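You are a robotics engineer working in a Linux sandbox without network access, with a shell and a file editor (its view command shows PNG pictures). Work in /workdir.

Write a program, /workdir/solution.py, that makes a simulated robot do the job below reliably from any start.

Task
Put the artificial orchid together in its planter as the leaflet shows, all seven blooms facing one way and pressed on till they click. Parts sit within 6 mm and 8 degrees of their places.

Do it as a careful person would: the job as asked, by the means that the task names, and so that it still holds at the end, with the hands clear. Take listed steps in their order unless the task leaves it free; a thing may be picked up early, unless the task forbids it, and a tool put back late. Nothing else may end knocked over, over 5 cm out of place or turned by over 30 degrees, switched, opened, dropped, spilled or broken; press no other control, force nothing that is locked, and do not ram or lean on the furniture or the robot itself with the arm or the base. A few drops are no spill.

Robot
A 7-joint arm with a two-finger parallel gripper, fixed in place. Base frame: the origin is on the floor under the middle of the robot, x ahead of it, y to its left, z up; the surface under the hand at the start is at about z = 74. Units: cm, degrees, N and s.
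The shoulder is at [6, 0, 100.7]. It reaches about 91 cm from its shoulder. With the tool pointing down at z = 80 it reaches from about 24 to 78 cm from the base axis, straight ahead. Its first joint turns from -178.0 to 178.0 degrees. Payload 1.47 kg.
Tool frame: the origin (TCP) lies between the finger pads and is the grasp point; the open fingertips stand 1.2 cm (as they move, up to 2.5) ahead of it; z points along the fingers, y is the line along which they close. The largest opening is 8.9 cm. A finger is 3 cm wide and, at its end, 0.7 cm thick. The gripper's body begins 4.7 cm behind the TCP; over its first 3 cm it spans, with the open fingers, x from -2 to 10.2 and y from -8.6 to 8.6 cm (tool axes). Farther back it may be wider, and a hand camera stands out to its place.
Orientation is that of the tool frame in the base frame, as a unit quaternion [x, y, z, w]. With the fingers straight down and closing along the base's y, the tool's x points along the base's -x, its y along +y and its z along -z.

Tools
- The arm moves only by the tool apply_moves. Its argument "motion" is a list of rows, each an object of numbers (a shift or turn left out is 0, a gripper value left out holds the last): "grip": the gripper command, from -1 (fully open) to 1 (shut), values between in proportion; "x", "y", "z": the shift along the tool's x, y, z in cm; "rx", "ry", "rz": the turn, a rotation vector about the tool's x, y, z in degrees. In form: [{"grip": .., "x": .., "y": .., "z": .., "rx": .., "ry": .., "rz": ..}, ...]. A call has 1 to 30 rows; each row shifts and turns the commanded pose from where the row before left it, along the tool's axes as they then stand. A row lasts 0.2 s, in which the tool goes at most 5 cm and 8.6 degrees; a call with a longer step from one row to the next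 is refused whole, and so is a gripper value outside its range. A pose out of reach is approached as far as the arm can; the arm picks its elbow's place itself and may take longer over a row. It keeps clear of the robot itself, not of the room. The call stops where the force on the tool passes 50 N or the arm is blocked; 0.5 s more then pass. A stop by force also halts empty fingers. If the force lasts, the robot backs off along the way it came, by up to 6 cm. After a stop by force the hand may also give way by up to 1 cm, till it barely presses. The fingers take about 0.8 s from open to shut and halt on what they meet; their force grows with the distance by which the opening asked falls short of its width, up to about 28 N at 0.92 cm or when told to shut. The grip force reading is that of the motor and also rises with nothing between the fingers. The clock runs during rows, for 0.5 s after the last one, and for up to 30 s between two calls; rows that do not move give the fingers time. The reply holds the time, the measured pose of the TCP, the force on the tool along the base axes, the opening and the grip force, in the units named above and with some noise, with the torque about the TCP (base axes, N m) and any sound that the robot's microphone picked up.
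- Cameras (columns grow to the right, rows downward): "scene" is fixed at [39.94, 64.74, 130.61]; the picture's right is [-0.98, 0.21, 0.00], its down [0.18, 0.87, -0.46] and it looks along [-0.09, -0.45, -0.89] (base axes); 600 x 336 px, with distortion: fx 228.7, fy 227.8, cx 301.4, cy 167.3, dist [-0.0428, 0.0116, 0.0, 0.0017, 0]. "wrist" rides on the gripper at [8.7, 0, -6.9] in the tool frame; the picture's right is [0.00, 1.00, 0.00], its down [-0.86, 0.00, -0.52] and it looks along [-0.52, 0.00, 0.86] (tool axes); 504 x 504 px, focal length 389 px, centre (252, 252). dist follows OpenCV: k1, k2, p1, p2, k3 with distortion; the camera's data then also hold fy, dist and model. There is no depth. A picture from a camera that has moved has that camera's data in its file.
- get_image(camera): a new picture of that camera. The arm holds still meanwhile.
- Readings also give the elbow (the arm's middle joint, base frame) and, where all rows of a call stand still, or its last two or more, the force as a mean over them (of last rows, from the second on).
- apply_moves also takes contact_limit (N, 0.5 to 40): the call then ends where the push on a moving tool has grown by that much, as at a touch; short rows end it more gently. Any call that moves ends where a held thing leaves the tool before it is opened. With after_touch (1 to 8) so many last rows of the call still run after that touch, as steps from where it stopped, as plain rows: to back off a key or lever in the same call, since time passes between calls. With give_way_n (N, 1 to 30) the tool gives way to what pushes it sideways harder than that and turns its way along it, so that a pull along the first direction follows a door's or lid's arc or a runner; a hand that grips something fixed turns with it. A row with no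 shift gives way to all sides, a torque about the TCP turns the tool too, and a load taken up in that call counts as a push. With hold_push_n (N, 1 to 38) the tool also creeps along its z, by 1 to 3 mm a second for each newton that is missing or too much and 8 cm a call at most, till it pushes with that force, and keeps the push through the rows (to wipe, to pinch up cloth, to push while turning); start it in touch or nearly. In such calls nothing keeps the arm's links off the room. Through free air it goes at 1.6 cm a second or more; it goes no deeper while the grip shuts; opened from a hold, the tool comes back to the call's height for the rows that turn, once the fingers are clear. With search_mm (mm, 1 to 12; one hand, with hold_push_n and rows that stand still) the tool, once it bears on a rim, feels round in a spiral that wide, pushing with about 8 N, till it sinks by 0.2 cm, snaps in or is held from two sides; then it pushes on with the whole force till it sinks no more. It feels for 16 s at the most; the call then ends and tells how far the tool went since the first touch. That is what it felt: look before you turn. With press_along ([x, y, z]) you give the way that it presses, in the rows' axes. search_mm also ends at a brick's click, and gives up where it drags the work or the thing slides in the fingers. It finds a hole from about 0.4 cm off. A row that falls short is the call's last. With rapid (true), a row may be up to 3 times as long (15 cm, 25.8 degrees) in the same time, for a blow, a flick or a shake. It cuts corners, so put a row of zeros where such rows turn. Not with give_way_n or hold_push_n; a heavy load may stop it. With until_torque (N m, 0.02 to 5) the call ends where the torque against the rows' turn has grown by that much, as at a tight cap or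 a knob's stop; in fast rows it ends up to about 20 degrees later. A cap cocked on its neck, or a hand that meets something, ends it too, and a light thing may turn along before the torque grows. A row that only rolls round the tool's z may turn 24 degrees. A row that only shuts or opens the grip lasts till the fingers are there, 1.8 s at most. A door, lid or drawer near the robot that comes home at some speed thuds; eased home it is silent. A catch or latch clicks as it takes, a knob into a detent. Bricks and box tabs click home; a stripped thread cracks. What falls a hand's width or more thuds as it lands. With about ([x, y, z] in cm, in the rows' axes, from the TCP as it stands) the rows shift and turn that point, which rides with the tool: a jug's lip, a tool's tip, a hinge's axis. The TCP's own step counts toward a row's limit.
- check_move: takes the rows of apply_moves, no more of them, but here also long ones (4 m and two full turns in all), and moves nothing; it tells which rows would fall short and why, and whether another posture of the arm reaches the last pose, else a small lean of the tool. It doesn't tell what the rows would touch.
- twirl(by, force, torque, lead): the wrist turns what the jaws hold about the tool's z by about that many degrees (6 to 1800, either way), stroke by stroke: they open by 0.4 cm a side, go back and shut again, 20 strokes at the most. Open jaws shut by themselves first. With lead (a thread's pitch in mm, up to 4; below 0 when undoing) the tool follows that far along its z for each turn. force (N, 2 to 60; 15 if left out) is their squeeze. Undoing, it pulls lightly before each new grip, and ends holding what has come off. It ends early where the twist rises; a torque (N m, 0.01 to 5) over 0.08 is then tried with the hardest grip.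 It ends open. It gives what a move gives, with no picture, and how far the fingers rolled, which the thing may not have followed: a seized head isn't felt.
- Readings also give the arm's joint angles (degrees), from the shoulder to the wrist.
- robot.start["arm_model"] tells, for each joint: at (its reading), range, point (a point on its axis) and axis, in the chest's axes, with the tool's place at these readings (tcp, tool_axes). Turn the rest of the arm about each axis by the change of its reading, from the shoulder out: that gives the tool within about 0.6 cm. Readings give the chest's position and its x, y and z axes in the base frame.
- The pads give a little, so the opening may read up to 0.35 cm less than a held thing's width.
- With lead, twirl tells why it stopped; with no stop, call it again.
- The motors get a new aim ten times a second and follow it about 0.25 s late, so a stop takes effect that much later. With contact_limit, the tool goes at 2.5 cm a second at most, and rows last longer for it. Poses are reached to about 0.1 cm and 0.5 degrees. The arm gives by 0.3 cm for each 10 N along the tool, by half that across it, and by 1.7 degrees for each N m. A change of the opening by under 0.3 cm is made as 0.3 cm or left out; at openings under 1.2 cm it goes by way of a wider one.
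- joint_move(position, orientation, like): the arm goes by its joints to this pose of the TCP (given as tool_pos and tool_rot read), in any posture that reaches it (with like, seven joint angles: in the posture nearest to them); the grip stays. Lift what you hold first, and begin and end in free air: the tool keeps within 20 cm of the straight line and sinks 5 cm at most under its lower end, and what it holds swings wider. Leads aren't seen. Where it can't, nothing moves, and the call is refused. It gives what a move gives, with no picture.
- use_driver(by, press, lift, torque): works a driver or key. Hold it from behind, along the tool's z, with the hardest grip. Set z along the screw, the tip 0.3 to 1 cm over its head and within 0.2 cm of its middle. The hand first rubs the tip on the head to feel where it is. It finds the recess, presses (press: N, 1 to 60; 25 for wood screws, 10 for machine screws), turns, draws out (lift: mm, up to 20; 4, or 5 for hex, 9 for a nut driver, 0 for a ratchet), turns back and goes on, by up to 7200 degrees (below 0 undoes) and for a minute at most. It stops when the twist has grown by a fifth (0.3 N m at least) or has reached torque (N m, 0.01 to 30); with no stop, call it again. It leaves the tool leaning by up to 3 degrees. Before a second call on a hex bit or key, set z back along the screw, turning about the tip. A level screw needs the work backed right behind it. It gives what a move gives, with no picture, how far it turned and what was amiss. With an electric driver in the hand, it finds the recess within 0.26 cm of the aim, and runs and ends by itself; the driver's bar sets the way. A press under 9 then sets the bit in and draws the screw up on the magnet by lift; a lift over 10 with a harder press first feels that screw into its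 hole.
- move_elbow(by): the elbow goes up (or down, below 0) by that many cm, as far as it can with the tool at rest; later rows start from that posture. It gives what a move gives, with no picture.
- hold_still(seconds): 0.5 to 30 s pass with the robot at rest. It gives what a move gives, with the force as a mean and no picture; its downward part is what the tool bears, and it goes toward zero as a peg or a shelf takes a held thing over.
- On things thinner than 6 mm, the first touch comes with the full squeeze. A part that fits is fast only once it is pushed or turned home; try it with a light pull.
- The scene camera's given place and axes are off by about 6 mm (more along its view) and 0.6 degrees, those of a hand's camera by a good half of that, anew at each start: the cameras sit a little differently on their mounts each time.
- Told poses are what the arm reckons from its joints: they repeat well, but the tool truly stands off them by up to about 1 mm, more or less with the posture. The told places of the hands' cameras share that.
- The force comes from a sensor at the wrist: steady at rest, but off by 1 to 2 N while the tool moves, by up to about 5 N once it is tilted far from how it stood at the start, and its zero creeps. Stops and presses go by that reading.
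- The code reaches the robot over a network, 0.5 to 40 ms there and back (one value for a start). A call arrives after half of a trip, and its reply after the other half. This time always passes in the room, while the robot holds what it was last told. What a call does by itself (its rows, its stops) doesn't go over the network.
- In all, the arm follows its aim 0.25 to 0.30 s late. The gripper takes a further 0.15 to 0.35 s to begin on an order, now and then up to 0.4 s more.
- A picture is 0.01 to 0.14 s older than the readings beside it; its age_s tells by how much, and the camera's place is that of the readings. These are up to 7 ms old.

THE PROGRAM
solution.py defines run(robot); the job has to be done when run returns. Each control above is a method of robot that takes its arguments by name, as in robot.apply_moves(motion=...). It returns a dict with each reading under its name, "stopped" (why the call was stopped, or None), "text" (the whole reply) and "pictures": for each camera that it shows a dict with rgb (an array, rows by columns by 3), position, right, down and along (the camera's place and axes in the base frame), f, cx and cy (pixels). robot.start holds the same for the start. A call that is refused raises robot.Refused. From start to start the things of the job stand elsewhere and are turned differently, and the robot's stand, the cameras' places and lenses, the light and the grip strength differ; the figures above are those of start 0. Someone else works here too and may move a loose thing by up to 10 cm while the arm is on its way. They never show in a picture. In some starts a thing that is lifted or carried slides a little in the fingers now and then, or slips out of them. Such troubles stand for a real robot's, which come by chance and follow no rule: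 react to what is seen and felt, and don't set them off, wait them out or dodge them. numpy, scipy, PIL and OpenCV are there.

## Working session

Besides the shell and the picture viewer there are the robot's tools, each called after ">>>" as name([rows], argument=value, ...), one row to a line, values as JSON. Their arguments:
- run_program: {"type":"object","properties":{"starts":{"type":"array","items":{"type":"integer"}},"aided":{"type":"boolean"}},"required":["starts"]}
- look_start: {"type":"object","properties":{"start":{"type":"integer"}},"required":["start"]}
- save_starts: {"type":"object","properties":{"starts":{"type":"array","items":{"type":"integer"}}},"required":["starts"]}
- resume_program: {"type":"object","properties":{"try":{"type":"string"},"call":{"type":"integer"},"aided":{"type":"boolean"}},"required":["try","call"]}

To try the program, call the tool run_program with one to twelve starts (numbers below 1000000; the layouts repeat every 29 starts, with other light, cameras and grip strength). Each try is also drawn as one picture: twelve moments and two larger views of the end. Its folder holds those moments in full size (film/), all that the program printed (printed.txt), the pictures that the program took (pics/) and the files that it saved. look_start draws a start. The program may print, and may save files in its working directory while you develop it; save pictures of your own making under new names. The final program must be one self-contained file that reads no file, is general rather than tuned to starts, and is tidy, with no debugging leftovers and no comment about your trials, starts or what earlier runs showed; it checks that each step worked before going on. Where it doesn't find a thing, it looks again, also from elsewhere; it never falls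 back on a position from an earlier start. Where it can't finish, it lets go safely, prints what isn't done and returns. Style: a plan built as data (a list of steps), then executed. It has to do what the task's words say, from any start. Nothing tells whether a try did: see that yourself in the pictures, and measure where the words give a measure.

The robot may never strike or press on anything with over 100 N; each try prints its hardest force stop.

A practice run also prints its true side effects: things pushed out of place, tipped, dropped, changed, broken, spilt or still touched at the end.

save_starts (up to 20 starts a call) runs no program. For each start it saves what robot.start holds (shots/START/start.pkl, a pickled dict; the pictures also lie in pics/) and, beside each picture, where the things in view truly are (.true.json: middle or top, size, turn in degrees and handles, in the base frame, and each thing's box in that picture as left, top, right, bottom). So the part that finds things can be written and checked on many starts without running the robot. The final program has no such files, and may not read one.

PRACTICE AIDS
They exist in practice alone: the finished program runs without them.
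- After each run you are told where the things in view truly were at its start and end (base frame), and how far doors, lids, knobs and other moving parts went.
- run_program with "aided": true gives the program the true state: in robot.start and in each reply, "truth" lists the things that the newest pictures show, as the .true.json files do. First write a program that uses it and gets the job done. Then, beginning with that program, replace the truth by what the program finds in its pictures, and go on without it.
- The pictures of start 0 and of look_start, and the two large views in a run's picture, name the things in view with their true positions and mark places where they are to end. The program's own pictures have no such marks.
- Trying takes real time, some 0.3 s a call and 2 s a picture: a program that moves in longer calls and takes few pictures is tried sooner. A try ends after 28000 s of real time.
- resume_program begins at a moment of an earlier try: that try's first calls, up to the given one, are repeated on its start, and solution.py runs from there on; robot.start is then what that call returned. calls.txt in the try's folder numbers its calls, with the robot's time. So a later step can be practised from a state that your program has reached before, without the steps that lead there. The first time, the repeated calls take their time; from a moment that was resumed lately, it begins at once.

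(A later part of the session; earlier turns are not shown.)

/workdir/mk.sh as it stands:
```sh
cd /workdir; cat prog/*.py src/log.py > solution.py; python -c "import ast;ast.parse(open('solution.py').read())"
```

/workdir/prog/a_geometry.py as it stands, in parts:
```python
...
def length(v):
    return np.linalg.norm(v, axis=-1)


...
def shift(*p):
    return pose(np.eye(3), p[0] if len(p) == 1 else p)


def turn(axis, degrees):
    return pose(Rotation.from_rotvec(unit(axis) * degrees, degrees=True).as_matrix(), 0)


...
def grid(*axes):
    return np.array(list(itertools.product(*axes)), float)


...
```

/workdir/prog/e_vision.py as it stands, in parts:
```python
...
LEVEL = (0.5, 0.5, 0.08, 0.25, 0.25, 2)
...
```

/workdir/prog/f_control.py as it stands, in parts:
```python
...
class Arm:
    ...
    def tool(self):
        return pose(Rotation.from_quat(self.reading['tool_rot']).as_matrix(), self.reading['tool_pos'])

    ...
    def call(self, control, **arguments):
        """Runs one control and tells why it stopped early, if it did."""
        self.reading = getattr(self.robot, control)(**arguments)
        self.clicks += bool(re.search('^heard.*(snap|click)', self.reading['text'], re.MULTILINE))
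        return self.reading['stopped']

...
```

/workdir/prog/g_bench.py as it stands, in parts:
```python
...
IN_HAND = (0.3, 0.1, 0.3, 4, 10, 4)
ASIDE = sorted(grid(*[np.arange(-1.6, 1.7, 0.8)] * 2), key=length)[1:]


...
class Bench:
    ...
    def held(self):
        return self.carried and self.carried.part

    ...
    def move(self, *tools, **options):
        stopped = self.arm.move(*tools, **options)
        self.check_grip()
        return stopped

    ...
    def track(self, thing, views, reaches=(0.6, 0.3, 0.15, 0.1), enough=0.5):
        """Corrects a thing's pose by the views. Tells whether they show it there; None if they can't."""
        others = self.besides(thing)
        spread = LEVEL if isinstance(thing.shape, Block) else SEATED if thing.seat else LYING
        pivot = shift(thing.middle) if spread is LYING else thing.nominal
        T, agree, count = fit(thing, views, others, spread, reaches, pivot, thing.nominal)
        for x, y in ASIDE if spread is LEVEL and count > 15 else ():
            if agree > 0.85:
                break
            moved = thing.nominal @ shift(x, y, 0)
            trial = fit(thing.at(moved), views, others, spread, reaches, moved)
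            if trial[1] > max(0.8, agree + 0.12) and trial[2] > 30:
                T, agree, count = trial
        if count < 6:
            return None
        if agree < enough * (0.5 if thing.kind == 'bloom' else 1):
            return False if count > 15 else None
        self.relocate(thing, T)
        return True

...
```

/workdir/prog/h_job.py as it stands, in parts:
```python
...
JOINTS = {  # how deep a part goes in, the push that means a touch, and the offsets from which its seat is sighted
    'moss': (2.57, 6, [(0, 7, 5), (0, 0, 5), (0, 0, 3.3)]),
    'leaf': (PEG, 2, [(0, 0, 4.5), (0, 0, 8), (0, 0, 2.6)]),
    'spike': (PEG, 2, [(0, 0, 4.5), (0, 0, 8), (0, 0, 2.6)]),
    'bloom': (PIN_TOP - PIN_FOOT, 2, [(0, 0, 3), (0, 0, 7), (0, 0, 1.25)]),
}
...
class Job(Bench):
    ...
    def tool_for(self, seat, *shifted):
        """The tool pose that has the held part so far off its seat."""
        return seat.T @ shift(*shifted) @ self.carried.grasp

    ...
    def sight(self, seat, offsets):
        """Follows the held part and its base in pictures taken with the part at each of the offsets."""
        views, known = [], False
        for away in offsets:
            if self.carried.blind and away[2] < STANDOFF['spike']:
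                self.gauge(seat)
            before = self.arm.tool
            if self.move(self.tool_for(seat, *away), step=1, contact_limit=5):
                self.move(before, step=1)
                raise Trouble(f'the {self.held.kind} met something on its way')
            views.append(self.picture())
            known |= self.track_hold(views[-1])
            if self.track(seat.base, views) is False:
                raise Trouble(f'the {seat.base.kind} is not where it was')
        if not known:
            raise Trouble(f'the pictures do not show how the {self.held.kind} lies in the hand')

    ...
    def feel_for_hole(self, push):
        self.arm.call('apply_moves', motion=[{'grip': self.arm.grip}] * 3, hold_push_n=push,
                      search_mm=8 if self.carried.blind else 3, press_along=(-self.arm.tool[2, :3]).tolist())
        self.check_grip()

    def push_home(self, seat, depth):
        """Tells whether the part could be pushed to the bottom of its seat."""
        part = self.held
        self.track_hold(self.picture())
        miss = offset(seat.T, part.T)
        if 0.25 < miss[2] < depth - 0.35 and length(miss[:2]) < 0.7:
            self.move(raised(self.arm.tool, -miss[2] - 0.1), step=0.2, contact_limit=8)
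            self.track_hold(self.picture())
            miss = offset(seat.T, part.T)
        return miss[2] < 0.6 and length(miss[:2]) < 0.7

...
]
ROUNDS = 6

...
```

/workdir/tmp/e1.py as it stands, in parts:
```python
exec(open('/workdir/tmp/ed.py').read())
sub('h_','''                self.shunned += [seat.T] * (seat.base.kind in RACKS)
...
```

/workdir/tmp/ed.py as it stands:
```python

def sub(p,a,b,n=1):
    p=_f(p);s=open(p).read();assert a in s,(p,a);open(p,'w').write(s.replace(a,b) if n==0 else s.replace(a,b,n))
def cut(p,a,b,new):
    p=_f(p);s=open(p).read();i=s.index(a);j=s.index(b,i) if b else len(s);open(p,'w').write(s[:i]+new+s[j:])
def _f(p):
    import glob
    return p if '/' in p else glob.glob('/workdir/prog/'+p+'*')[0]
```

```bash
cd /workdir && cat prog/e*.py
```

```text
# ---------------------------------------------------------------- pictures
MOUNT = frame((-0.517, 0, 0.856), (-0.856, 0, -0.517), (8.68, 0, -6.93))


class Camera:
    """The hand camera's place on the tool and its colour balance, both found anew in each run."""

    def __init__(self):
        self.mount, self.gain = MOUNT, np.ones(3, np.float32)

    def balance(self, views):
        """Makes the table top, the darkest of the common colours, a grey of 70."""
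        pixels = np.concatenate([cv2.blur(v.raw, (7, 7))[::6, ::6][~v.fingers[::6, ::6]] for v in views])
        logs = np.log(pixels + 1)
        tone = np.c_[logs[:, 1] / 3, logs[:, [0, 2]] - logs[:, 1:2]]
        tried = tone[::80]
        crowd = cKDTree(tone).query_ball_point(tried, 0.06, return_length=True)
        dark = tried[:, 0] < tried[crowd > 0.35 * crowd.max(), 0].min() + 0.1
        table = length(tone - tried[(crowd * dark).argmax()]) < 0.1
        self.gain = (70 / np.median(pixels[table], 0)).astype(np.float32)


def ramp(value, low, high):
    return np.clip((value - low) / (high - low), 0, 1)


def sample(image, pixels):
    """The image's values at any array of pixels; zero outside."""
    flat = pixels.reshape(-1, 2).astype(np.float32)
    rows = np.concatenate([flat, np.zeros((256 - len(flat) % 256, 2), np.float32)]).reshape(-1, 256, 2)
    values = cv2.remap(image, rows, None, cv2.INTER_LINEAR).reshape((-1,) + image.shape[2:])
    return values[:len(flat)].reshape(pixels.shape[:-1] + image.shape[2:])


class View:
    """A picture of the hand camera, with the tool's pose and the hand's opening as they were."""

    def __init__(self, camera, picture, tool_place, width):
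        self.camera, self.raw, self.load = camera, picture['rgb'].astype(np.float32), []
        self.focal, self.centre = picture['f'], np.array([picture['cx'], picture['cy']]) - 0.5
        self.size = np.array(self.raw.shape[1::-1])
        self.tool = pose((frame(picture['along'], picture['down'], 0) @ inverse(MOUNT))[:3, :3], tool_place)
        self.hand = Thing('hand', self.tool, finger_boxes(width))

    @property
    def T(self):
        return self.tool @ self.camera.mount

    def project(self, points):
        T = self.T
        local = (points - T[:3, 3]) @ T[:3, :3]
        return self.focal * local[..., :2] / np.maximum(local[..., 2:], 0.5) + self.centre

    def scale(self, point):
        """Pixels to a cm at that point."""
        return self.focal / max(3, np.dot(point - self.T[:3, 3], self.T[:3, 2]))

    def covers(self, pixels, margin=0):
        return ((pixels > margin) & (pixels < self.size - 1 - margin)).all(-1)

    def shows(self, thing):
        pixels = self.project(apply(thing.T, thing.shape.hull))
        ahead = (apply(thing.T, thing.shape.hull) - self.T[:3, 3]) @ self.T[:3, 2] > 1
        return ahead.any() and (pixels[ahead].max(0) > 0).all() and (pixels[ahead].min(0) < self.size).all()

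    def silhouette(self, T, pieces, zoom=1):
        mask = np.zeros(self.size[::-1] * zoom, np.uint8)
        corners = (self.project(apply(T, np.concatenate(pieces))) + 0.5) * zoom - 0.5
        corners = np.round(np.clip(corners, -9000, 9000) * 16).astype(np.int32)
        for piece in np.split(corners, np.cumsum([len(piece) for piece in pieces[:-1]], dtype=int)):
            cv2.fillConvexPoly(mask, cv2.convexHull(piece), 1, cv2.LINE_8, 4)
        return mask

    def shadow(self, things, grow=0):
        """The pixels that the things cover."""
        mask = np.zeros(self.size[::-1], np.uint8)
        for thing in things:
            if self.shows(thing):
                mask |= self.silhouette(thing.T, thing.shape.pieces)
        return cv2.dilate(mask, np.ones((2 * grow + 1,) * 2, np.uint8)) > 0

    def stray(self, colour, things, grow):
        """The pixels that have that colour, though none of the things can give it to them."""
        known = self.fingers | self.shadow([thing for thing in things if colour in thing.shape.coloured], grow)
        return (self.colours[colour] > 0.6) & ~known

    def depths(self, things):
        """For each pixel, about how far the nearest of the things is."""
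        depths = np.full(self.size[::-1], 999, np.float32)
        pieces = [apply(thing.T, piece) for thing in things if self.shows(thing) for piece in thing.shape.pieces]
        away = [length(piece.mean(0) - self.T[:3, 3]) for piece in pieces]
        for i in np.argsort(away)[::-1]:
            corners = np.clip(self.project(pieces[i]), -9000, 9000).round().astype(np.int32)
            cv2.fillConvexPoly(depths, cv2.convexHull(corners), float(away[i]))
        return cv2.erode(depths, np.ones((7, 7), np.uint8))

    def fingers(self):
        """The pixels that the hand and its load cover."""
        return self.shadow([self.hand] + self.load, 6)

    def image(self):
        return self.raw * self.camera.gain

    def colours(self):
        """How surely each pixel has each of the colours that matter."""
        r, g, b = cv2.split(cv2.GaussianBlur(self.image, (0, 0), 0.7))
        total = r + g + b + 30
        plain = 1 - ramp((np.maximum(np.maximum(r, g), b) - np.minimum(np.minimum(r, g), b)) / total, 0.06, 0.09)
        return {'green': ramp(np.minimum(2 * g - r - b, 3 * (g - r)) / total, 0.04, 0.10),
                'pink': ramp((np.minimum(r, b) - g) / total, 0.01, 0.05),
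                'wood': ramp((r - b) / total, 0.06, 0.09) * ramp(r - g, 0, 8) * ramp(g - b, 0, 8),
                'black': 1 - ramp(r + g + b, 18, 32),
                'white': ramp(g, 115, 145) * plain}


# ---------------------------------------------------------------- fitting shapes to edges
def outline(view, T, pieces):
    """Points on the outline of the pieces, in their own frame, with their outward directions in the picture."""
    corners = np.concatenate(pieces)
    pixels = view.project(apply(T, corners)).astype(np.float32)
    starts = np.cumsum([0] + [len(piece) for piece in pieces])
    rings = [a + cv2.convexHull(pixels[a:b], returnPoints=False)[:, 0] for a, b in zip(starts, starts[1:])]
    i, j = np.concatenate(rings), np.concatenate([np.roll(ring, -1) for ring in rings])
    shown = view.covers(pixels[i], -150) & view.covers(pixels[j], -150)
    i, j = i[shown], j[shown]
    sides = pixels[j] - pixels[i]
    run = np.r_[0, np.cumsum(length(sides))]
    at = np.arange(1, run[-1], max(2.0, 0.15 * view.scale(apply(T, corners.mean(0)))))
    k = np.searchsorted(run, at) - 1
    part = ((at - run[k]) / (run[k + 1] - run[k]))[:, None]
    normals = unit(sides[k, ::-1] * (1, -1))
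    beyond = (pixels[i[k]] + part * sides[k])[:, None] + normals[:, None] * np.array([[1.1], [2.5]])
    free = sample(view.silhouette(T, pieces, 2), np.round(2 * beyond + 0.5)).max(1) == 0
    return (corners[i[k]] * (1 - part) + corners[j[k]] * part)[free], normals[free]


def nearest_edges(view, pixels, normals, reach, colour, scale):
    """The offset along each normal to the likeliest edge, and how clear that is. With no colour, light must end."""
    steps = np.arange(-round(reach) - 3, round(reach) + 3.1, 0.5)
    probes = pixels[:, None] + normals[:, None] * steps[:, None]
    slope = 2 * ndimage.gaussian_filter1d(sample(view.image, probes), 1.4, axis=1, order=1, mode='nearest')
    slope = length(slope) if colour else np.maximum(0, -slope[..., 0])
    inner = slope[:, 6:-6]
    clear = (inner >= slope[:, 5:-7]) & (inner >= slope[:, 7:-5])
    clear = clear * inner / (inner + 6) * (1 - 0.3 * np.abs(steps[6:-6]) / reach)
    if colour:
        sure = np.maximum(sample(view.colours[colour], probes), 0.8 * sample(view.colours['black'], probes))
        past_sheen = sample(view.colours[colour], pixels[:, None] - normals[:, None] * scale * np.array([[0.4], [0.9]]))
        inside = np.maximum(np.maximum(sure[:, 2:-10], sure[:, 4:-8]), 0.55 * past_sheen.max(1, keepdims=True))
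        clear *= inside * (1 - 0.45 * np.minimum(sure[:, 10:-2], sure[:, 11:-1]))
    rows, best = np.arange(len(pixels)), clear.argmax(1)
    before, peak, after = (slope[rows, best + k] for k in (5, 6, 7))
    between_steps = np.clip((before - after) / (2 * (before - 2 * peak + after) - 1e-6), -1, 1)
    return steps[best + 6] + 0.5 * between_steps, clear[rows, best]


class Sight:
    """What one view shows of one thing, given the other things that may hide it or blend with it."""

    def __init__(self, view, thing, others):
        self.view, self.thing, others = view, thing, others + view.load
        self.screens = [view.hand] + [t for t in others if isinstance(t.shape, Block) and t.kind != 'room']
        self.depths = view.depths([t for t in others if isinstance(t.shape, Part)])

    def visible(self, points, margin):
        eye, pixels = self.view.T[:3, 3], self.view.project(points)
        ok = self.view.covers(pixels, margin) & ((points - eye) @ self.view.T[:3, 2] > 3)
        ok &= sample(self.depths, pixels.round()) > length(points - eye) + 0.7
        for screen in self.screens:
            ok &= ~screen.shape.crosses(screen.local(eye), screen.local(points))
        return ok

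    def expected(self, T):
        """For each colour, the points of the thing at pose T that should show as edges, and their normals."""
        view, shape = self.view, self.thing.shape
        if isinstance(shape, Block):
            marks = self.thing.marks
            marks = marks[~shape.crosses(apply(inverse(T), view.T[:3, 3]), marks[:, 0])]
            at, along, dark = np.moveaxis(view.project(apply(T, marks)), 1, 0)
            normals = unit((along - at)[:, ::-1] * (1, -1))
            yield None, marks[:, 0], normals * np.sign(dots(normals, dark - at))[:, None]
            return
        depth = {colour: length(apply(T, spots.mean(0)) - view.T[:3, 3]) for colour, spots in shape.spots.items()}
        nearer = []
        for colour in sorted(depth, key=depth.get):
            points, normals = outline(view, T, shape.coloured[colour])
            if nearer and len(points):
                free = sample(view.silhouette(T, nearer), view.project(apply(T, points))) == 0
                points, normals = points[free], normals[free]
            yield colour, points, normals
            nearer = nearer + shape.coloured[colour]

    def match(self, T, reach):
        """Finds edges within reach (cm) of the expected ones. Tells how many were expected."""
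        self.scale = self.view.scale(apply(T, self.thing.shape.middle))
        reach = np.clip(reach * self.scale, 2, 30)
        found, count = [np.zeros((0, 7))], 0
        for colour, points, normals in self.expected(T):
            if not len(points):
                continue
            pixels = self.view.project(apply(T, points))
            ok = self.visible(apply(T, points), 5)
            if ok.any():
                off, clear = nearest_edges(self.view, pixels[ok], normals[ok], reach, colour, self.scale)
                found.append(np.c_[points[ok], normals[ok], pixels[ok] + off[:, None] * normals[ok]][clear > 0.25])
                count += ok.sum()
        self.points, self.normals, self.edges = np.split(np.concatenate(found), [3, 5], axis=1)
        self.reach = reach
        return count

    def misses(self, T):
        return dots(self.view.project(apply(T, self.points)) - self.edges, self.normals)

    def equations(self, T, pivot, margin=0):
        """Weighted misses, and their slopes: for a nudge about the pivot, the margin and a nudge of the camera."""
        C, world = self.view.T, apply(T, self.points)
        local = (world - C[:3, 3]) @ C[:3, :3]
        pull = np.c_[self.normals, -dots(self.normals, local[:, :2]) / local[:, 2]] * self.view.focal / local[:, 2:]
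        push, lever = pull @ C[:3, :3].T @ pivot[:3, :3], (world - pivot[:3, 3]) @ pivot[:3, :3]
        miss = self.misses(T) + margin
        weight = 0.5 / np.sqrt(1 + (miss / max(0.6, self.reach / 4)) ** 2)
        slopes = np.c_[push, np.radians(np.cross(lever, push)), np.ones(len(miss)), -pull, -np.radians(np.cross(local, pull))]
        return miss * weight, slopes * weight[:, None]


FREE = (3, 3, 3, 30, 30, 30)
LEVEL = (0.5, 0.5, 0.08, 0.25, 0.25, 2)
LYING = (1, 1, 0.2, 5, 5, 10)
SEATED = (0.2, 0.2, 0.1, 2, 2, 4)


def fit(thing, views, others, spread=FREE, reaches=(1.0, 0.6, 0.3, 0.15, 0.1), pivot=None, prior=None):
    """The pose near thing.T that suits the edges best, the share of edges that agree, and their number.

    spread tells how far the thing may shift and turn from the prior pose, along and about the pivot's axes.
    """
    pivot = shift(thing.middle) if pivot is None else pivot
    others = [other for other in others if other is not thing]
    sights = [Sight(view, thing, others) for view in views if view.shows(thing)]
    held = inverse(pivot) @ (thing.T if prior is None else prior)
    T, v, count = thing.T, np.r_[offset(pivot, thing.T @ inverse(held)), 0], 0
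    stiff = 1 / np.r_[spread, 0.4] ** 2  # the seventh unknown is a margin, in pixels, by which all edges stand out
    for reach in reaches if sights else ():
        count = sum(sight.match(T, reach) for sight in sights)
        trust = min(1, 80 / (count + 1))
        for _ in range(4):
            miss, slopes = map(np.concatenate, zip(*(sight.equations(T, pivot @ shift(v[:3]), v[6]) for sight in sights)))
            J = slopes[:, :7]
            v = v - np.linalg.solve(trust * J.T @ J + np.diag(stiff), trust * J.T @ miss + stiff * v)
            T = pivot @ nudge(v) @ held
    agree = sum((np.abs(sight.misses(T)) < max(1.2, 0.08 * sight.scale)).sum() for sight in sights)
    return rigid(T), agree / max(count, 1), count


def calibrate(camera, things, views, others):
    """Finds the camera's mount together with the poses of some level blocks."""
    sights = [[Sight(view, thing, [t for t in others if t is not thing]) for view in views if view.shows(thing)]
              for thing in things]
    stiff = 1 / np.r_[np.tile((3, 3, 0.005, 0.02, 0.02, 30), len(things)), 0.5, 0.5, 0.5, 0.5, 0.5, 0.5] ** 2
    starts = [thing.nominal for thing in things]
    v = np.concatenate([offset(T, thing.T) for T, thing in zip(starts, things)] + [offset(MOUNT, camera.mount)])
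    for reach in (1.0, 0.6, 0.3, 0.2, 0.1, 0.1):
        for thing, group in zip(things, sights):
            for sight in group:
                sight.match(thing.T, min(reach, 0.25) if thing.kind == 'moss' else reach)
        for _ in range(3):
            A, b = np.diag(stiff), stiff * v
            for k, (thing, group) in enumerate(zip(things, sights)):
                miss, J = map(np.concatenate, zip(*(sight.equations(thing.T, thing.T) for sight in group)))
                J, columns = np.delete(J, 6, 1), np.r_[6 * k:6 * k + 6, -6:0]
                A[np.ix_(columns, columns)] += J.T @ J
                b[columns] += J.T @ miss
            v = v - np.linalg.solve(A, b)
            camera.mount = MOUNT @ nudge(v[-6:])
            for k, thing in enumerate(things):
                thing.T = starts[k] @ nudge(v[6 * k:6 * k + 6])


# ---------------------------------------------------------------- finding things
class Chart:
    """The table seen from above, put together from views, in cells of half a cm."""
    CELL = 0.5
    XS, YS = np.arange(-30, 115, CELL), np.arange(-100, 115, CELL)

    def __init__(self, views):
        self.views = views

    def layer(self, colour, z):
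        """The mean of that colour in the plane at height z, and how many views see each cell."""
        points = np.stack(np.broadcast_arrays(self.XS, self.YS[:, None], z), -1)
        total, seen = np.zeros((2,) + points.shape[:2], np.float32)
        for view in self.views:
            pixels, free = view.project(points), (~view.fingers).astype(np.float32)
            total += sample(view.colours[colour] * free, pixels)
            seen += sample(free, pixels)
        return total / np.maximum(seen, 0.01), seen

    def peaks(self, colour, z, boxes, yaws, count):
        """The level poses at which the colour best suits a pattern of boxes (x from, x to, half y, weight)."""
        layer, seen = self.layer(colour, z)
        layer = np.where(seen > 0.5, layer, 0.3).astype(np.float32)
        radius = max(math.hypot(max(-box[0], box[1]), box[2]) for box in boxes)
        x, y = np.meshgrid(*[np.arange(-int(radius / self.CELL), int(radius / self.CELL) + 1) * self.CELL] * 2)
        best, best_yaw = np.full(layer.shape, -9.0), np.zeros(layer.shape)
        for yaw in yaws:
            u, v = x * cos(yaw) + y * sin(yaw), y * cos(yaw) - x * sin(yaw)
            pattern, taken = np.zeros(x.shape, np.float32), np.zeros(x.shape, bool)
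            for low, high, half, weight in boxes:
                box = (u >= low) & (u <= high) & (np.abs(v) <= half) & ~taken
                pattern[box], taken = weight / box.sum(), taken | box
            score = cv2.filter2D(layer, -1, pattern)
            best_yaw[score > best] = yaw
            best = np.maximum(best, score)
        rows, columns = np.nonzero((best == ndimage.maximum_filter(best, 7)) & (best > 0.25))
        order = np.argsort(-best[rows, columns])[:count]
        return [(best[i, j], upright(self.XS[j], self.YS[i], z, best_yaw[i, j]))
                for i, j in zip(rows[order], columns[order])]


def patch(half_x, half_y):
    """The pattern of a rectangle of one colour with none of it round about."""
    return [(-half_x + 1.2, half_x - 1.2, half_y - 1.2, 0.3), (-half_x, half_x, half_y, 0.7),
            (-half_x - 1.5, half_x + 1.5, half_y + 1.5, -1)]


PATTERNS = {
    'planter': ('white', [(-8.6, 8.6, 2.9, 0), (-10, 10, 4.4, 1), (-12, 12, 6.4, -1)]),
    'leaflet': ('white', [(0, 3, 21, 1), (0, 3, 24, -0.5), (-3, 0, 24, -0.7)]),
    'moss': ('green', patch(8.5, 2.8)),
    'leaf rack': ('wood', patch(13.5, 4.5)),
    'bloom rack': ('wood', patch(13, 5.4)),
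    'spike rack': ('wood', patch(12, 4.5)),
}


def find_block(kind, views, others):
    """The likeliest block of that kind as it stands on the table, with a score, or None."""
    colour, boxes = PATTERNS[kind]
    yaws = range(0, 360, 4) if kind == 'leaflet' else range(0, 180, 4)
    tries = {'moss': [shift(x, y, 0) for x, y in grid([0, -0.6, 0.6], [0, -0.6, 0.6])],
             'leaf rack': [np.eye(4), turn(Z, 180)]}.get(kind, [np.eye(4)])
    reaches = (0.4, 0.3, 0.15) if kind == 'moss' else (2, 1, 0.5, 0.3)
    best = None
    for match, T in Chart(views).peaks(colour, TABLE + HEIGHTS[kind], boxes, yaws, 4):
        if any(other.distance(T[None, :3, 3] - Z)[0] < 0 for other in others if other.kind in PATTERNS):
            continue
        for change in tries:
            thing = Thing(kind, T @ change)
            thing.T, agree, count = fit(thing, views, others, (3, 3, 0.3, 0.5, 0.5, 30), reaches, shift(thing.place))
            thing.score = agree * count / (count + 15) + match
            if count > 40 and thing.score > (best.score if best else 0.85):
                best = thing
            if agree > 0.9:
                break
    return best


def find_racked(rack, views, others, flips):
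    """The parts that stand in a rack. The rack is turned by whichever of the flips suits them best."""
    ways = []
    for flip in flips:
        parts = []
        for kind, local in RACKS[rack.kind]:
            part = Thing(kind, rack.T @ turn(Z, flip) @ local @ turn(Y, 2))
            if all(length(part.place - other.place) > 1.5 for other in others if other.base is rack):
                part.T, agree, count = fit(part, views, others, SEATED, (0.6, 0.3, 0.2), part.T)
                part.score, part.seat = agree * count / (count + 15), Seat(rack, local)
                parts.append(part)
        parts = [part for part in parts if part.score > {'leaf rack': 0.7, 'spike rack': 0.5}.get(rack.kind, 0.15)]
        ways.append((flip, parts))
    flip, parts = max(ways, key=lambda way: sum(part.score ** 2 for part in way[1]))
    rack.T = rack.T @ turn(Z, flip)
    return parts


class Field:
    """For the cells round a spot: how far they lie, as the views see them, from pixels of a colour."""
    CELL = 0.4

    def __init__(self, views, colour, low, high, others):
        self.low = low
        axes = [np.arange(a, b, self.CELL) for a, b in zip(low, high)]
        points = np.stack(np.meshgrid(*axes, indexing='ij'), -1).astype(np.float32)
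        flat = points.reshape(-1, 3)
        blocks = [t for t in others if isinstance(t.shape, Block) and t.distance(flat[::97]).min() < 12]
        total, seen = np.full(len(flat), 0.1), np.full(len(flat), 0.25)
        for view in views:
            pixels = view.project(flat)
            if not view.covers(pixels[::97]).any():
                continue
            stray = view.stray(colour, others, 2)
            blind = view.fingers | view.shadow([t for t in others if t.shape.coloured], 2) & ~stray
            gap = cv2.distanceTransform((~stray).astype(np.uint8), cv2.DIST_L2, 3)
            gap, free = sample(np.dstack([gap, ~blind]).astype(np.float32), pixels).T
            gap = np.sqrt(np.minimum(gap / view.scale((low + high) / 2), 2))
            for block in blocks:
                if block.kind != 'room':
                    behind = np.flatnonzero(sample(view.shadow([block]).astype(np.uint8), pixels) * free * gap)
                    free[behind[block.shape.crosses(block.local(view.T[:3, 3]), block.local(flat[behind]))]] = 0
            total, seen = total + gap * free, seen + free
        buried = np.any([block.distance(flat) < -self.CELL for block in blocks], 0)
        self.cost = np.pad(np.where(buried, 1.5, total / seen).reshape(points.shape[:3]), 1, constant_values=1.5)

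    def at(self, points):
        cells = np.clip(((points - self.low) / self.CELL + 1.5).astype(int), 0, np.array(self.cost.shape) - 1)
        return self.cost[cells[..., 0], cells[..., 1], cells[..., 2]]


def likely_poses(shape, field, spot, up):
    """Two poses of a part near the spot, with about that side up, at which its points have the right colour."""
    random = np.random.default_rng(0)
    corners, spots = spread_out(shape.hull, 12) - shape.middle, shape.spots[shape.colour] - shape.middle

    def cost(R, middles):
        hover = np.abs(middles[:, 2] + (R[:, 2] @ corners.T).min(1) - TABLE)
        return (0.01 * np.minimum(hover, 4) + 0.5 * np.maximum(0, 0.55 - R[:, 2] @ up)
                + field.at(spots @ R.transpose(0, 2, 1) + middles[:, None]).mean(1))
    R = Rotation.random(54000, random).as_matrix()
    R = R[R[:, 2] @ up > 0.55]
    middles = spot + random.uniform(-1, 1, (len(R), 3)) * (6, 6, 0)
    middles[:, 2] = TABLE - (R[:, 2] @ corners.T).min(1) + 12 * random.random(len(R)) ** 4
    costs = cost(R, middles)
    for keep, size in zip(np.geomspace(400, 40, 30).astype(int), np.geomspace(1.2, 0.12, 30)):
        best = np.argsort(costs)[:keep]
        R, middles, costs = R[best], middles[best], costs[best]
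        for _ in range(4):
            tried_R = Rotation.from_rotvec(random.normal(0, 0.2 * size, (keep, 3))).as_matrix() @ R
            tried_middles = middles + random.normal(0, 0.7 * size, (keep, 3))
            tried = cost(tried_R, tried_middles)
            better = tried < costs
            R[better], middles[better], costs[better] = tried_R[better], tried_middles[better], tried[better]
    poses = [pose(R[i], middles[i] - R[i] @ shape.middle) for i in np.argsort(costs)]
    return poses[:1] + [T for T in poses if apart(T, poses[0])[1] > 25][:1]


def stray_spots(views, colour, others):
    """Places on the table where the views show that colour though no known thing lies there, largest first."""
    points = []
    for view in views:
        rows, columns = np.nonzero(view.stray(colour, others, 4)[::2, ::2])
        rays = np.c_[(2 * np.c_[columns, rows] - view.centre) / view.focal, np.ones(len(rows))] @ view.T[:3, :3].T
        rays = rays[rays[:, 2] < -0.3]
        points.append(thin_out(view.T[:3, 3] + rays * (TABLE + 2 - view.T[2, 3]) / rays[:, 2:], 0.5))
    points = np.concatenate(points)
    points, spots = points[length(points[:, :2]) < 100], []
    while len(points):
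        crowd = cKDTree(points).query_ball_point(points, 6, return_length=True)
        if crowd.max() < 12:
            break
        spots.append(points[length(points - points[crowd.argmax()]) < 6].mean(0))
        points = points[length(points - spots[-1]) > 8]
    return spots


def find_part(kinds, views, others, spot):
    """The part of one of those kinds that lies loose near the spot, or None."""
    size = max(length(SHAPES[kind].hull - SHAPES[kind].middle).max() for kind in kinds)
    low, high = np.r_[spot[:2] - size - 6, TABLE - 0.3], np.r_[spot[:2] + size + 6, TABLE + 20]
    field = Field(views, SHAPES[kinds[0]].colour, low, high, others)
    found = [Thing(kind, T) for kind in kinds for up in (X, Y, Z, -X, -Y, -Z)
             for T in likely_poses(SHAPES[kind], field, spot, up)]
    found = ranked(found, views, others, (0.8, 0.4))[:4]
    best = ranked(found + look_alikes(found[0]), views, others, (0.8, 0.5, 0.3, 0.2))[0]
    return best if best.score > 0.55 else None


def look_alikes(part):
    """The part turned by half turns about its main axes; a bloom also with each petal in the place of another."""
    middle, axes = shift(part.shape.middle), np.linalg.eigh(np.cov(part.shape.skin.T))[1]
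    turns = [turn(axis, 180) for axis in axes.T]
    if part.kind == 'bloom':
        middle, turns = shift(PETALS), [turn(X, roll) @ turn(Z, flip) for roll, flip in grid(range(0, 360, 72), (0, 180))]
    return [part.at(part.T @ middle @ T @ inverse(middle)) for T in turns]


def ranked(guesses, views, others, reaches):
    """The guesses at a loose part, fitted to the views, the best first. One that is sunk in a block loses."""
    for guess in guesses:
        guess.T, agree, count = fit(guess, views, others, reaches=reaches)
        sunk = -min(other.distance(apply(guess.T, guess.shape.hull)).min() for other in others)
        guess.score = agree * count / (count + 15) - 0.2 * np.clip(sunk - 0.5, 0, 1)
    return sorted(guesses, key=lambda guess: -guess.score)
```

```bash
cd /workdir && cp -r prog tmp/bak/prog_043 && python - <<'E'
exec(open('tmp/ed.py').read())
sub('g',"""ASIDE = sorted(grid(*[np.arange(-1.6, 1.7, 0.8)] * 2), key=length)[1:]
""","""ASIDE = [shift(x, y, 0) for x, y in sorted(grid(*[np.arange(-1.6, 1.7, 0.8)] * 2), key=length)[1:]]
ASKEW = [turn(axis, degrees) for degrees in (2, -2, 4, -4) for axis in (X, Y, Z)]
""")
sub('g',"""        for x, y in ASIDE if spread is LEVEL and count > 15 else ():
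            if agree > 0.85:
                break
            moved = thing.nominal @ shift(x, y, 0)
""","""        for change in ASIDE if spread is LEVEL else ASKEW if thing.sort == 'spike' and agree < 0.6 else ():
            if agree > 0.85 or count <= 15:
                break
            moved = thing.nominal @ change
""")
sub('h',"""            if self.move(self.tool_for(seat, *away), step=1, contact_limit=5):
                self.move(before""","""            if self.move(self.tool_for(seat, *away), step=1, contact_limit=JOINTS[self.held.sort][1] + 3):
                self.move(before""")
sub('h',"""        self.arm.call('apply_moves', motion=[{'grip': self.arm.grip}] * 3, hold_push_n=push,
                      search_mm=8 if self.carried.blind else 3, press_along=(-self.arm.tool[2, :3]).tolist())""",
"""        unsure = self.carried.blind or self.held.sort == 'spike' and self.held.failures
        self.arm.call('apply_moves', motion=[{'grip': self.arm.grip}] * 3, hold_push_n=push,
                      search_mm=8 if unsure else 3, press_along=(-self.arm.tool[2, :3]).tolist())""")
sub('h',"length(miss[:2]) < 0.7","length(miss[:2]) < 1.2",0)
sub('h',"ROUNDS = 6","ROUNDS = 12")
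E
cat prog/a*.py | sed -n 1,140p; sed -n 1,400p prog/c*.py
```

```text
"""Puts the artificial orchid together in its planter. Lengths are in cm, angles in degrees, forces in N."""
import contextlib
import copy
import functools
import heapq
import itertools
import math
import re

import cv2
import numpy as np
from scipy import ndimage
from scipy.interpolate import CubicSpline
from scipy.spatial import ConvexHull, cKDTree
from scipy.spatial.transform import Rotation

X, Y, Z = np.eye(3)
TABLE = 74.0


class Trouble(Exception):
    """A step did not work out."""


# ---------------------------------------------------------------- geometry
def sin(degrees):
    return np.sin(np.radians(degrees))


def cos(degrees):
    return np.cos(np.radians(degrees))


def length(v):
    return np.linalg.norm(v, axis=-1)


def unit(v):
    v = np.asarray(v, float)
    return v / (length(v)[..., None] + 1e-12)


def dots(a, b):
    return np.einsum('...i,...i->...', a, b)


def angle(a, b):
    return np.degrees(np.arccos(np.clip(dots(unit(a), unit(b)), -1, 1)))


def pose(R, p):
    T = np.eye(4)
    T[:3, :3], T[:3, 3] = R, p
    return T


def shift(*p):
    return pose(np.eye(3), p[0] if len(p) == 1 else p)


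def turn(axis, degrees):
    return pose(Rotation.from_rotvec(unit(axis) * degrees, degrees=True).as_matrix(), 0)


def upright(x, y, z, yaw):
    return shift(x, y, z) @ turn(Z, yaw)


def frame(z, y, p):
    """The pose at p whose z axis is z and whose y axis is nearest to y."""
    z = unit(z)
    y = unit(y - np.dot(y, z) * z)
    return pose(np.column_stack([np.cross(y, z), y, z]), p)


def inverse(T):
    return pose(T[:3, :3].T, -T[:3, :3].T @ T[:3, 3])


def rigid(T):
    """The pose, cleared of rounding errors."""
    return pose(Rotation.from_matrix(T[:3, :3]).as_matrix(), T[:3, 3])


def nudge(v):
    """The pose given by a shift and a rotation vector."""
    return pose(Rotation.from_rotvec(v[3:6], degrees=True).as_matrix(), v[:3])


def offset(A, B):
    """Shift and rotation vector from pose A to pose B, in A's axes."""
    D = inverse(A) @ B
    return np.r_[D[:3, 3], Rotation.from_matrix(D[:3, :3]).as_rotvec(degrees=True)]


def apart(A, B):
    """Distance and angle between two poses."""
    v = offset(A, B)
    return length(v[:3]), length(v[3:])


def between(A, B, count):
    """Poses in equal steps from A, which is left out, to B."""
    v = offset(A, B)
    return [A @ nudge(v * (i + 1) / count) for i in range(count)]


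def apply(T, points):
    """Points carried by one pose or by each of an array of poses."""
    return points @ np.swapaxes(T[..., :3, :3], -1, -2) + (T[:3, 3] if T.ndim == 2 else T[..., None, :3, 3])


def yaw_of(T):
    return math.degrees(math.atan2(T[1, 0], T[0, 0]))


def grid(*axes):
    return np.array(list(itertools.product(*axes)), float)


def thin_out(points, cell):
    return points[np.unique(np.floor(points / cell), axis=0, return_index=True)[1]]


def spread_out(points, count):
    """So many of the points, as far from each other as can be."""
    chosen, gap = [], length(points - points.mean(0))
    for _ in range(min(count, len(points))):
        chosen.append(points[gap.argmax()])
        gap = np.minimum(gap if len(chosen) > 1 else np.inf, length(points - chosen[-1]))
    return np.array(chosen)


# ---------------------------------------------------------------- the things
class Block:
    """A thing made of boxes, each a pose and half sizes, with marks: edges where it shows light against dark."""

    def __init__(self, *boxes, marks=(), coloured=()):
        self.boxes, self.coloured = [(T, np.array(half, float)) for T, half in boxes], coloured
        self.marks = np.concatenate(marks) if marks else None
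        self.pieces = [apply(T, grid([-1, 1], [-1, 1], [-1, 1]) * half) for T, half in self.boxes]
        self.middle, self.hull = self.pieces[0].mean(0), np.concatenate(self.pieces)

    def distance(self, points):
        least = np.full(len(points), np.inf)
        for T, half in self.boxes:
            out = np.abs((points - T[:3, 3]) @ T[:3, :3]) - half
            least = np.minimum(least, length(np.maximum(out, 0)) + np.minimum(out.max(1), 0))
        return least

    def crosses(self, eye, points):
        """Which of the lines from the eye to the points pass through the thing."""
        crossed = np.zeros(len(points), bool)
        for T, half in self.boxes:
            origin, way = (eye - T[:3, 3]) @ T[:3, :3], (points - eye) @ T[:3, :3] + 1e-9
            a, b = (-half - origin) / way, (half - origin) / way
            enter, leave = np.minimum(a, b).max(1), np.maximum(a, b).min(1)
            crossed |= (enter < leave) & (leave > 0) & (enter < 1 - 0.1 / length(way))
        return crossed

    def skin(self):
        return skin_of(self.pieces, 0.5)


class Part:
    """A thing made of convex pieces, each an array of corners, listed by colour with the main colour first."""

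    def __init__(self, **coloured):
        self.coloured, self.colour = coloured, next(iter(coloured))
        self.pieces = sum(coloured.values(), [])
        self.skin = skin_of(self.pieces, 0.2)
        self.tree = cKDTree(self.skin)
        self.low, self.high = self.skin.min(0), self.skin.max(0)
        self.middle = self.skin.mean(0)
        self.hull = self.skin[ConvexHull(self.skin).vertices]
        self.spots = {colour: spread_out(skin_of(pieces, 0.4), 48) for colour, pieces in coloured.items()}

    def gaps(self):
        """The distance to the skin on a grid round the part."""
        axes = [np.arange(a - 6, b + 6.3, 0.3) for a, b in zip(self.low, self.high)]
        return self.tree.query(np.stack(np.meshgrid(*axes, indexing='ij'), -1), eps=0.2)[0]

    def distance(self, points):
        least = length(np.maximum(0, np.maximum(self.low - points, points - self.high)))
        near = least < 6
        least[near] = ndimage.map_coordinates(self.gaps, (points[near] - self.low + 6).T / 0.3, order=1)
        near = least < 0.6
        least[near] = self.tree.query(points[near])[0]
        return least


def skin_of(pieces, cell):
    """Points spread over the surfaces of convex pieces."""
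    points = []
    for piece in pieces:
        for corners in piece[ConvexHull(piece, qhull_options='QJ').simplices]:
            n = math.ceil(length(corners - np.roll(corners, 1, 0)).max() / cell * 1.3)
            a, b = np.triu_indices(n + 1)
            points.append(np.c_[a, b - a, n - b] / n @ corners)
    return thin_out(np.concatenate(points), cell)


def resting_up(shape, about):
    """The direction in a part's frame, near the given one, that points up when it lies on the table."""
    faces = ConvexHull(shape.hull - shape.middle).equations
    return -faces[np.argmax(faces[:, 3] - np.maximum(0, angle(-faces[:, :3], about) - 35)), :3]


def slab(half_x, half_y, height):
    """A box that hangs below its frame."""
    return shift(0, 0, -height / 2), (half_x, half_y, height / 2)


def border(half_x, half_y, T=np.eye(4), count=12, light_inside=True):
    """Marks round a rectangle: for each a point, a second along the edge and a third on the dark side."""
    out = 1 if light_inside else -1
    marks = []
    for side in (1, -1):
        for across, along, a, b in ((X, Y, half_x, half_y), (Y, X, half_y, half_x)):
            spots = np.linspace(-1, 1, max(4, round(count * b / max(a, b))) + 2)[1:-1]
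            marks += [side * a * across + spot * b * along + 0.05 * np.array([0 * X, along, out * side * across])
                      for spot in spots]
    return apply(T, np.array(marks))


def lathe(profile, at=(0, 0, 0), sides=16):
    """A round piece from its radii and heights."""
    around = np.arange(sides) * 360 / sides
    return np.concatenate([np.c_[r * cos(around), r * sin(around), np.full(sides, z)] for r, z in profile]) + at


def rod(a, b, radius):
    size = length(b - a)
    ends = [(0.7 * radius, -0.7 * radius), (radius, 0), (radius, size), (0.7 * radius, size + 0.7 * radius)]
    return apply(frame(b - a, Y, a), lathe(ends, sides=10))


PEG = 2.27
COLLAR = 0.67


def plug():
    """The square peg and the round collar of a leaf or spike. The frame's origin is the collar's foot."""
    return [grid([-0.4, 0.4], [-0.4, 0.4], [0, -PEG]), lathe([(COLLAR, 0), (COLLAR, 2.02), (0.5, 2.7)])]


def leaf(rib, widths, fold):
    """A leaf arching towards +x, from the control points of its midrib and its half widths."""
    def curve(u):
        k = np.arange(5)
        return np.array([1, 4, 6, 4, 1]) * u[:, None] ** k * (1 - u[:, None]) ** (4 - k) @ np.insert(rib, 1, 0, 1)
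    u = np.linspace(0, 1, 15)
    normal = np.cross(unit(curve(u + 1e-4) - curve(u - 1e-4)), Y)
    half = CubicSpline([0, .1, .25, .45, .65, .8, .92, 1], widths)(u)
    section = [(0, 0, 0.09), (0.5, 0.12, 0.1), (1, fold, 0.115)]
    part = Part(green=plug() + [
        np.array([curve(u)[j] + side * half[j] * out * Y + (half[j] * rise + face * thick) * normal[j]
                  for j in (i, i + 1) for out, rise, thick in section for face in (1, -1)])
        for i in range(len(u) - 1) for side in (1, -1)])
    part.rib, part.normals, part.halves, part.fold = curve(u), normal, half, fold
    return part


PIN_FOOT, PIN_TOP = 0.89, 1.78


def spike(stems, pins):
    """A flower spike arching towards +x. The first stem ends in the bud; pins stand on the given nodes."""
    stems = [np.insert(np.array(stem, float), 1, 0, 1) for stem in stems]
    nodes = np.insert(np.array(pins, float), 1, 0, 1)
    lines = [np.linspace(a, b, 2 + int(length(b - a) / 3)) for stem in stems for a, b in zip(stem, stem[1:])]
    pieces = plug() + [rod(a, b, 0.28) for line in lines for a, b in zip(line, line[1:])]
    pieces.append(lathe([(0.66 * cos(a), 0.68 * sin(a)) for a in range(-75, 76, 30)], stems[0][-1], 10))
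    for node in nodes:
        pieces += [lathe([(0.3, 0.1), (0.4, 0.45), (0.445, PIN_FOOT)], node, 12),
                   lathe([(0.19, PIN_FOOT), (0.19, PIN_TOP - 0.15), (0.1, PIN_TOP)], node, 10)]
    part = Part(green=pieces)
    part.stem, part.seats = stems[0], nodes + PIN_FOOT * Z
    return part


CAP = 0.7
PETALS = np.array([1.0, 0, 1.2])


def bloom():
    """A bloom facing +x. The frame's origin is the foot of its cap."""
    u = np.array([0, .15, .3, .45, .6, .75, .85, .93, 1])
    petals = []
    for lean, size, width, peak, blunt, depth, slope in [
            (0, 2.417, 0.838, 1.442, 0.755, 0.786, 0.109), (79.5, 2.426, 1.248, 1.351, 0.661, 0.841, 0.12),
            (143.2, 2.477, 0.725, 1.57, 0.742, 0.823, 0.094), (180, 1.3, 0.44, 1.2, 0.6, 0.95, 0.42)]:
        half = width * np.sin(np.pi * (0.985 * u + 0.005) ** peak) ** blunt
        flat = np.array([(depth + slope * r + face, side * h, r)
                         for r, h in zip(u * size, half) for side in (1, -1) for face in (0.025, -0.025)])
        petals += [apply(shift(1.2 * Z) @ turn(X, a), flat) for a in {lean % 360, -lean % 360}]
    return Part(pink=petals, green=[lathe([(CAP, 0), (CAP, 1.75), (0.65, 1.86), (0.44, 2.0)], sides=24)])


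SOCKETS = {'long leaf': [upright(6.6, 0, 0, 0), upright(-6.6, 0, 0, 180)],
           'short leaf': [upright(0, 1.4, 0, 90), upright(0, -1.4, 0, -90)],
           'spike': [upright(3, 0, 0, 0), upright(-3, 0, 0, 180)]}
LEAF_HOLES = [upright(x, -1.95, 0, 90) for x in (-11.1, -3.7, 3.7, 11.1)]
POSTS = [upright(x, y, 1.87, -90) for x, y in [(-6.8, -3), (0, -3), (6.8, -3), (-10.2, 3.8), (-3.4, 3.8), (3.4, 3.8),
                                               (10.2, 3.8)]]
RACKS = {'leaf rack': [(kind, T) for T in LEAF_HOLES for kind in ('long leaf', 'short leaf')],
         'spike rack': [('short spike', upright(10, -2.8, 0, 180)), ('tall spike', upright(-4, 2.8, 0, 0))],
         'bloom rack': [('bloom', T) for T in POSTS]}
HEIGHTS = {'planter': 7, 'moss': 4, 'leaf rack': 3, 'spike rack': 3, 'bloom rack': 1.2, 'leaflet': 0}
MOSS_HEIGHT = 1.43
RIM = border(10, 4.4, shift(0, 0, -MOSS_HEIGHT), 24)
BOARD = turn(Y, 30) @ shift(0, 0, 15) @ turn(Y, 90)

SHAPES = {
    'long leaf': leaf([(0.231, 2.4), (1.048, 4.186), (4.674, 6.966), (10.505, 5.053), (12.467, 3.566)],
                      [0.704, 1.161, 1.83, 2.414, 2.367, 1.796, 1.01, 0.194], 0.347),
    'short leaf': leaf([(0.17, 2.4), (0.559, 4.18), (3.363, 7.141), (7.201, 5.014), (8.455, 3.617)],
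                       [0.611, 0.962, 1.546, 2.036, 1.986, 1.49, 0.83, 0.204], 0.325),
    'short spike': spike([[(0, 2.5), (0, 9.65), (1, 11.63), (3, 12.64), (8.3, 12.65), (13.5, 10.94), (15.78, 9.5)]],
                         [(3, 12.64), (8.3, 12.65), (13.5, 10.94)]),
    'tall spike': spike([[(0, 2.5), (0, 16.65), (0.4, 18.87), (1.4, 20.27), (6.7, 20.47), (11.9, 18.16), (14.17, 16.41)],
                         [(0, 15.5), (-2.04, 17.46), (-4, 18.16)]],
                        [(-4, 18.16), (1.4, 20.27), (6.7, 20.47), (11.9, 18.16)]),
    'bloom': bloom(),
    'moss': Block(slab(8.5, 2.8, 4), coloured=['green'], marks=[
        border(half, half, T, 4, half > 0.5) for half in (0.712, 0.386) for T in sum(SOCKETS.values(), [])]),
    'planter': Block(slab(10, 4.4, 7), marks=[border(10, 4.4, count=24), border(8.58, 2.88, np.eye(4), 24, False)]),
    'leaf rack': Block(slab(13.5, 4.5, 3), marks=[border(13.5, 4.5, count=24)]
                       + [border(0.445, 0.445, T, 4, False) for T in LEAF_HOLES]),
    'spike rack': Block(slab(12, 4.5, 3), marks=[border(12, 4.5, count=24)]),
    'bloom rack': Block(slab(13, 5.4, 1.2), marks=[border(13, 5.4, count=24)]),
    'leaflet': Block((BOARD @ shift(0, 0, 0.3), (15.2, 21.1, 0.3)), (shift(12, 0, 4), (7.5, 21.1, 4)),
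                     coloured=['green', 'pink'], marks=[border(15, 21, BOARD, 30)]),
    'room': Block((shift(0, 0, TABLE - 50), (200, 200, 50)), (shift(-10.2, 17.1, 120), (3, 3, 50)),
                  (shift(-10.2, 17.1, 150), (12, 12, 9))),
}


def finger_boxes(width):
    """The fingers as the hand's camera sees them."""
    tip, half = fingertip(width), width / 2
    return Block(*[box for side in (1, -1) for box in (
        (shift(0, side * (half + 0.45), tip - 1.9), (1.62, 0.5, 2.02)),
        (shift(0, side * (half + 1.0), tip - 2.6), (1.2, 0.7, 1.7)),
        (shift(0, side * (half + 2.1), tip - 6), (1.8, 2.2, 2.4)))])


class Thing:
    def __init__(self, kind, T, shape=None):
        self.kind, self.shape, self.T = kind, shape or SHAPES[kind], T
        self.seat, self.score, self.examined, self.failures = None, 0, False, 0
        self.missed = []  # the grasps that have failed on it

    @property
    def sort(self):
        return self.kind.split()[-1]

    @property
    def base(self):
        return self.seat and self.seat.base

    @property
    def place(self):
        return self.T[:3, 3]

    @property
    def marks(self):
        """A block's marks. The moss in the planter also has those of the planter's rim."""
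        return np.r_[self.shape.marks, RIM] if self.kind == 'moss' and self.seat else self.shape.marks

    def at(self, T):
        """A copy at another pose."""
        moved = copy.copy(self)
        moved.T = T
        return moved

    def away(self, T):
        """By how much its farthest point would move if it took pose T."""
        return length(apply(T, self.shape.hull) - apply(self.T, self.shape.hull)).max()

    def distance(self, points):
        return self.shape.distance(self.local(points))

    def local(self, points):
        return (points - self.T[:3, 3]) @ self.T[:3, :3]

    @property
    def middle(self):
        return apply(self.T, self.shape.middle)

    @property
    def nominal(self):
        """The pose that it would have if it stood quite true on its seat or on the table."""
        if isinstance(self.shape, Part):
            return self.seat.T if self.seat else self.T
        z = self.base.nominal[2, 3] + self.seat.local[2, 3] if self.seat else TABLE + HEIGHTS[self.kind]
        return upright(*self.place[:2], z, yaw_of(self.T))

    @property
    def sits_true(self):
        distance, twist = apart(self.T, self.nominal)
        return distance < 0.6 and twist < 9


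class Seat:
    """A place for a part on another thing."""

    def __init__(self, base, local):
        self.base, self.local = base, local

    @property
    def T(self):
        return self.base.T @ self.local
```

```bash
cd /workdir && sh mk.sh
```

```text
(no output)
```

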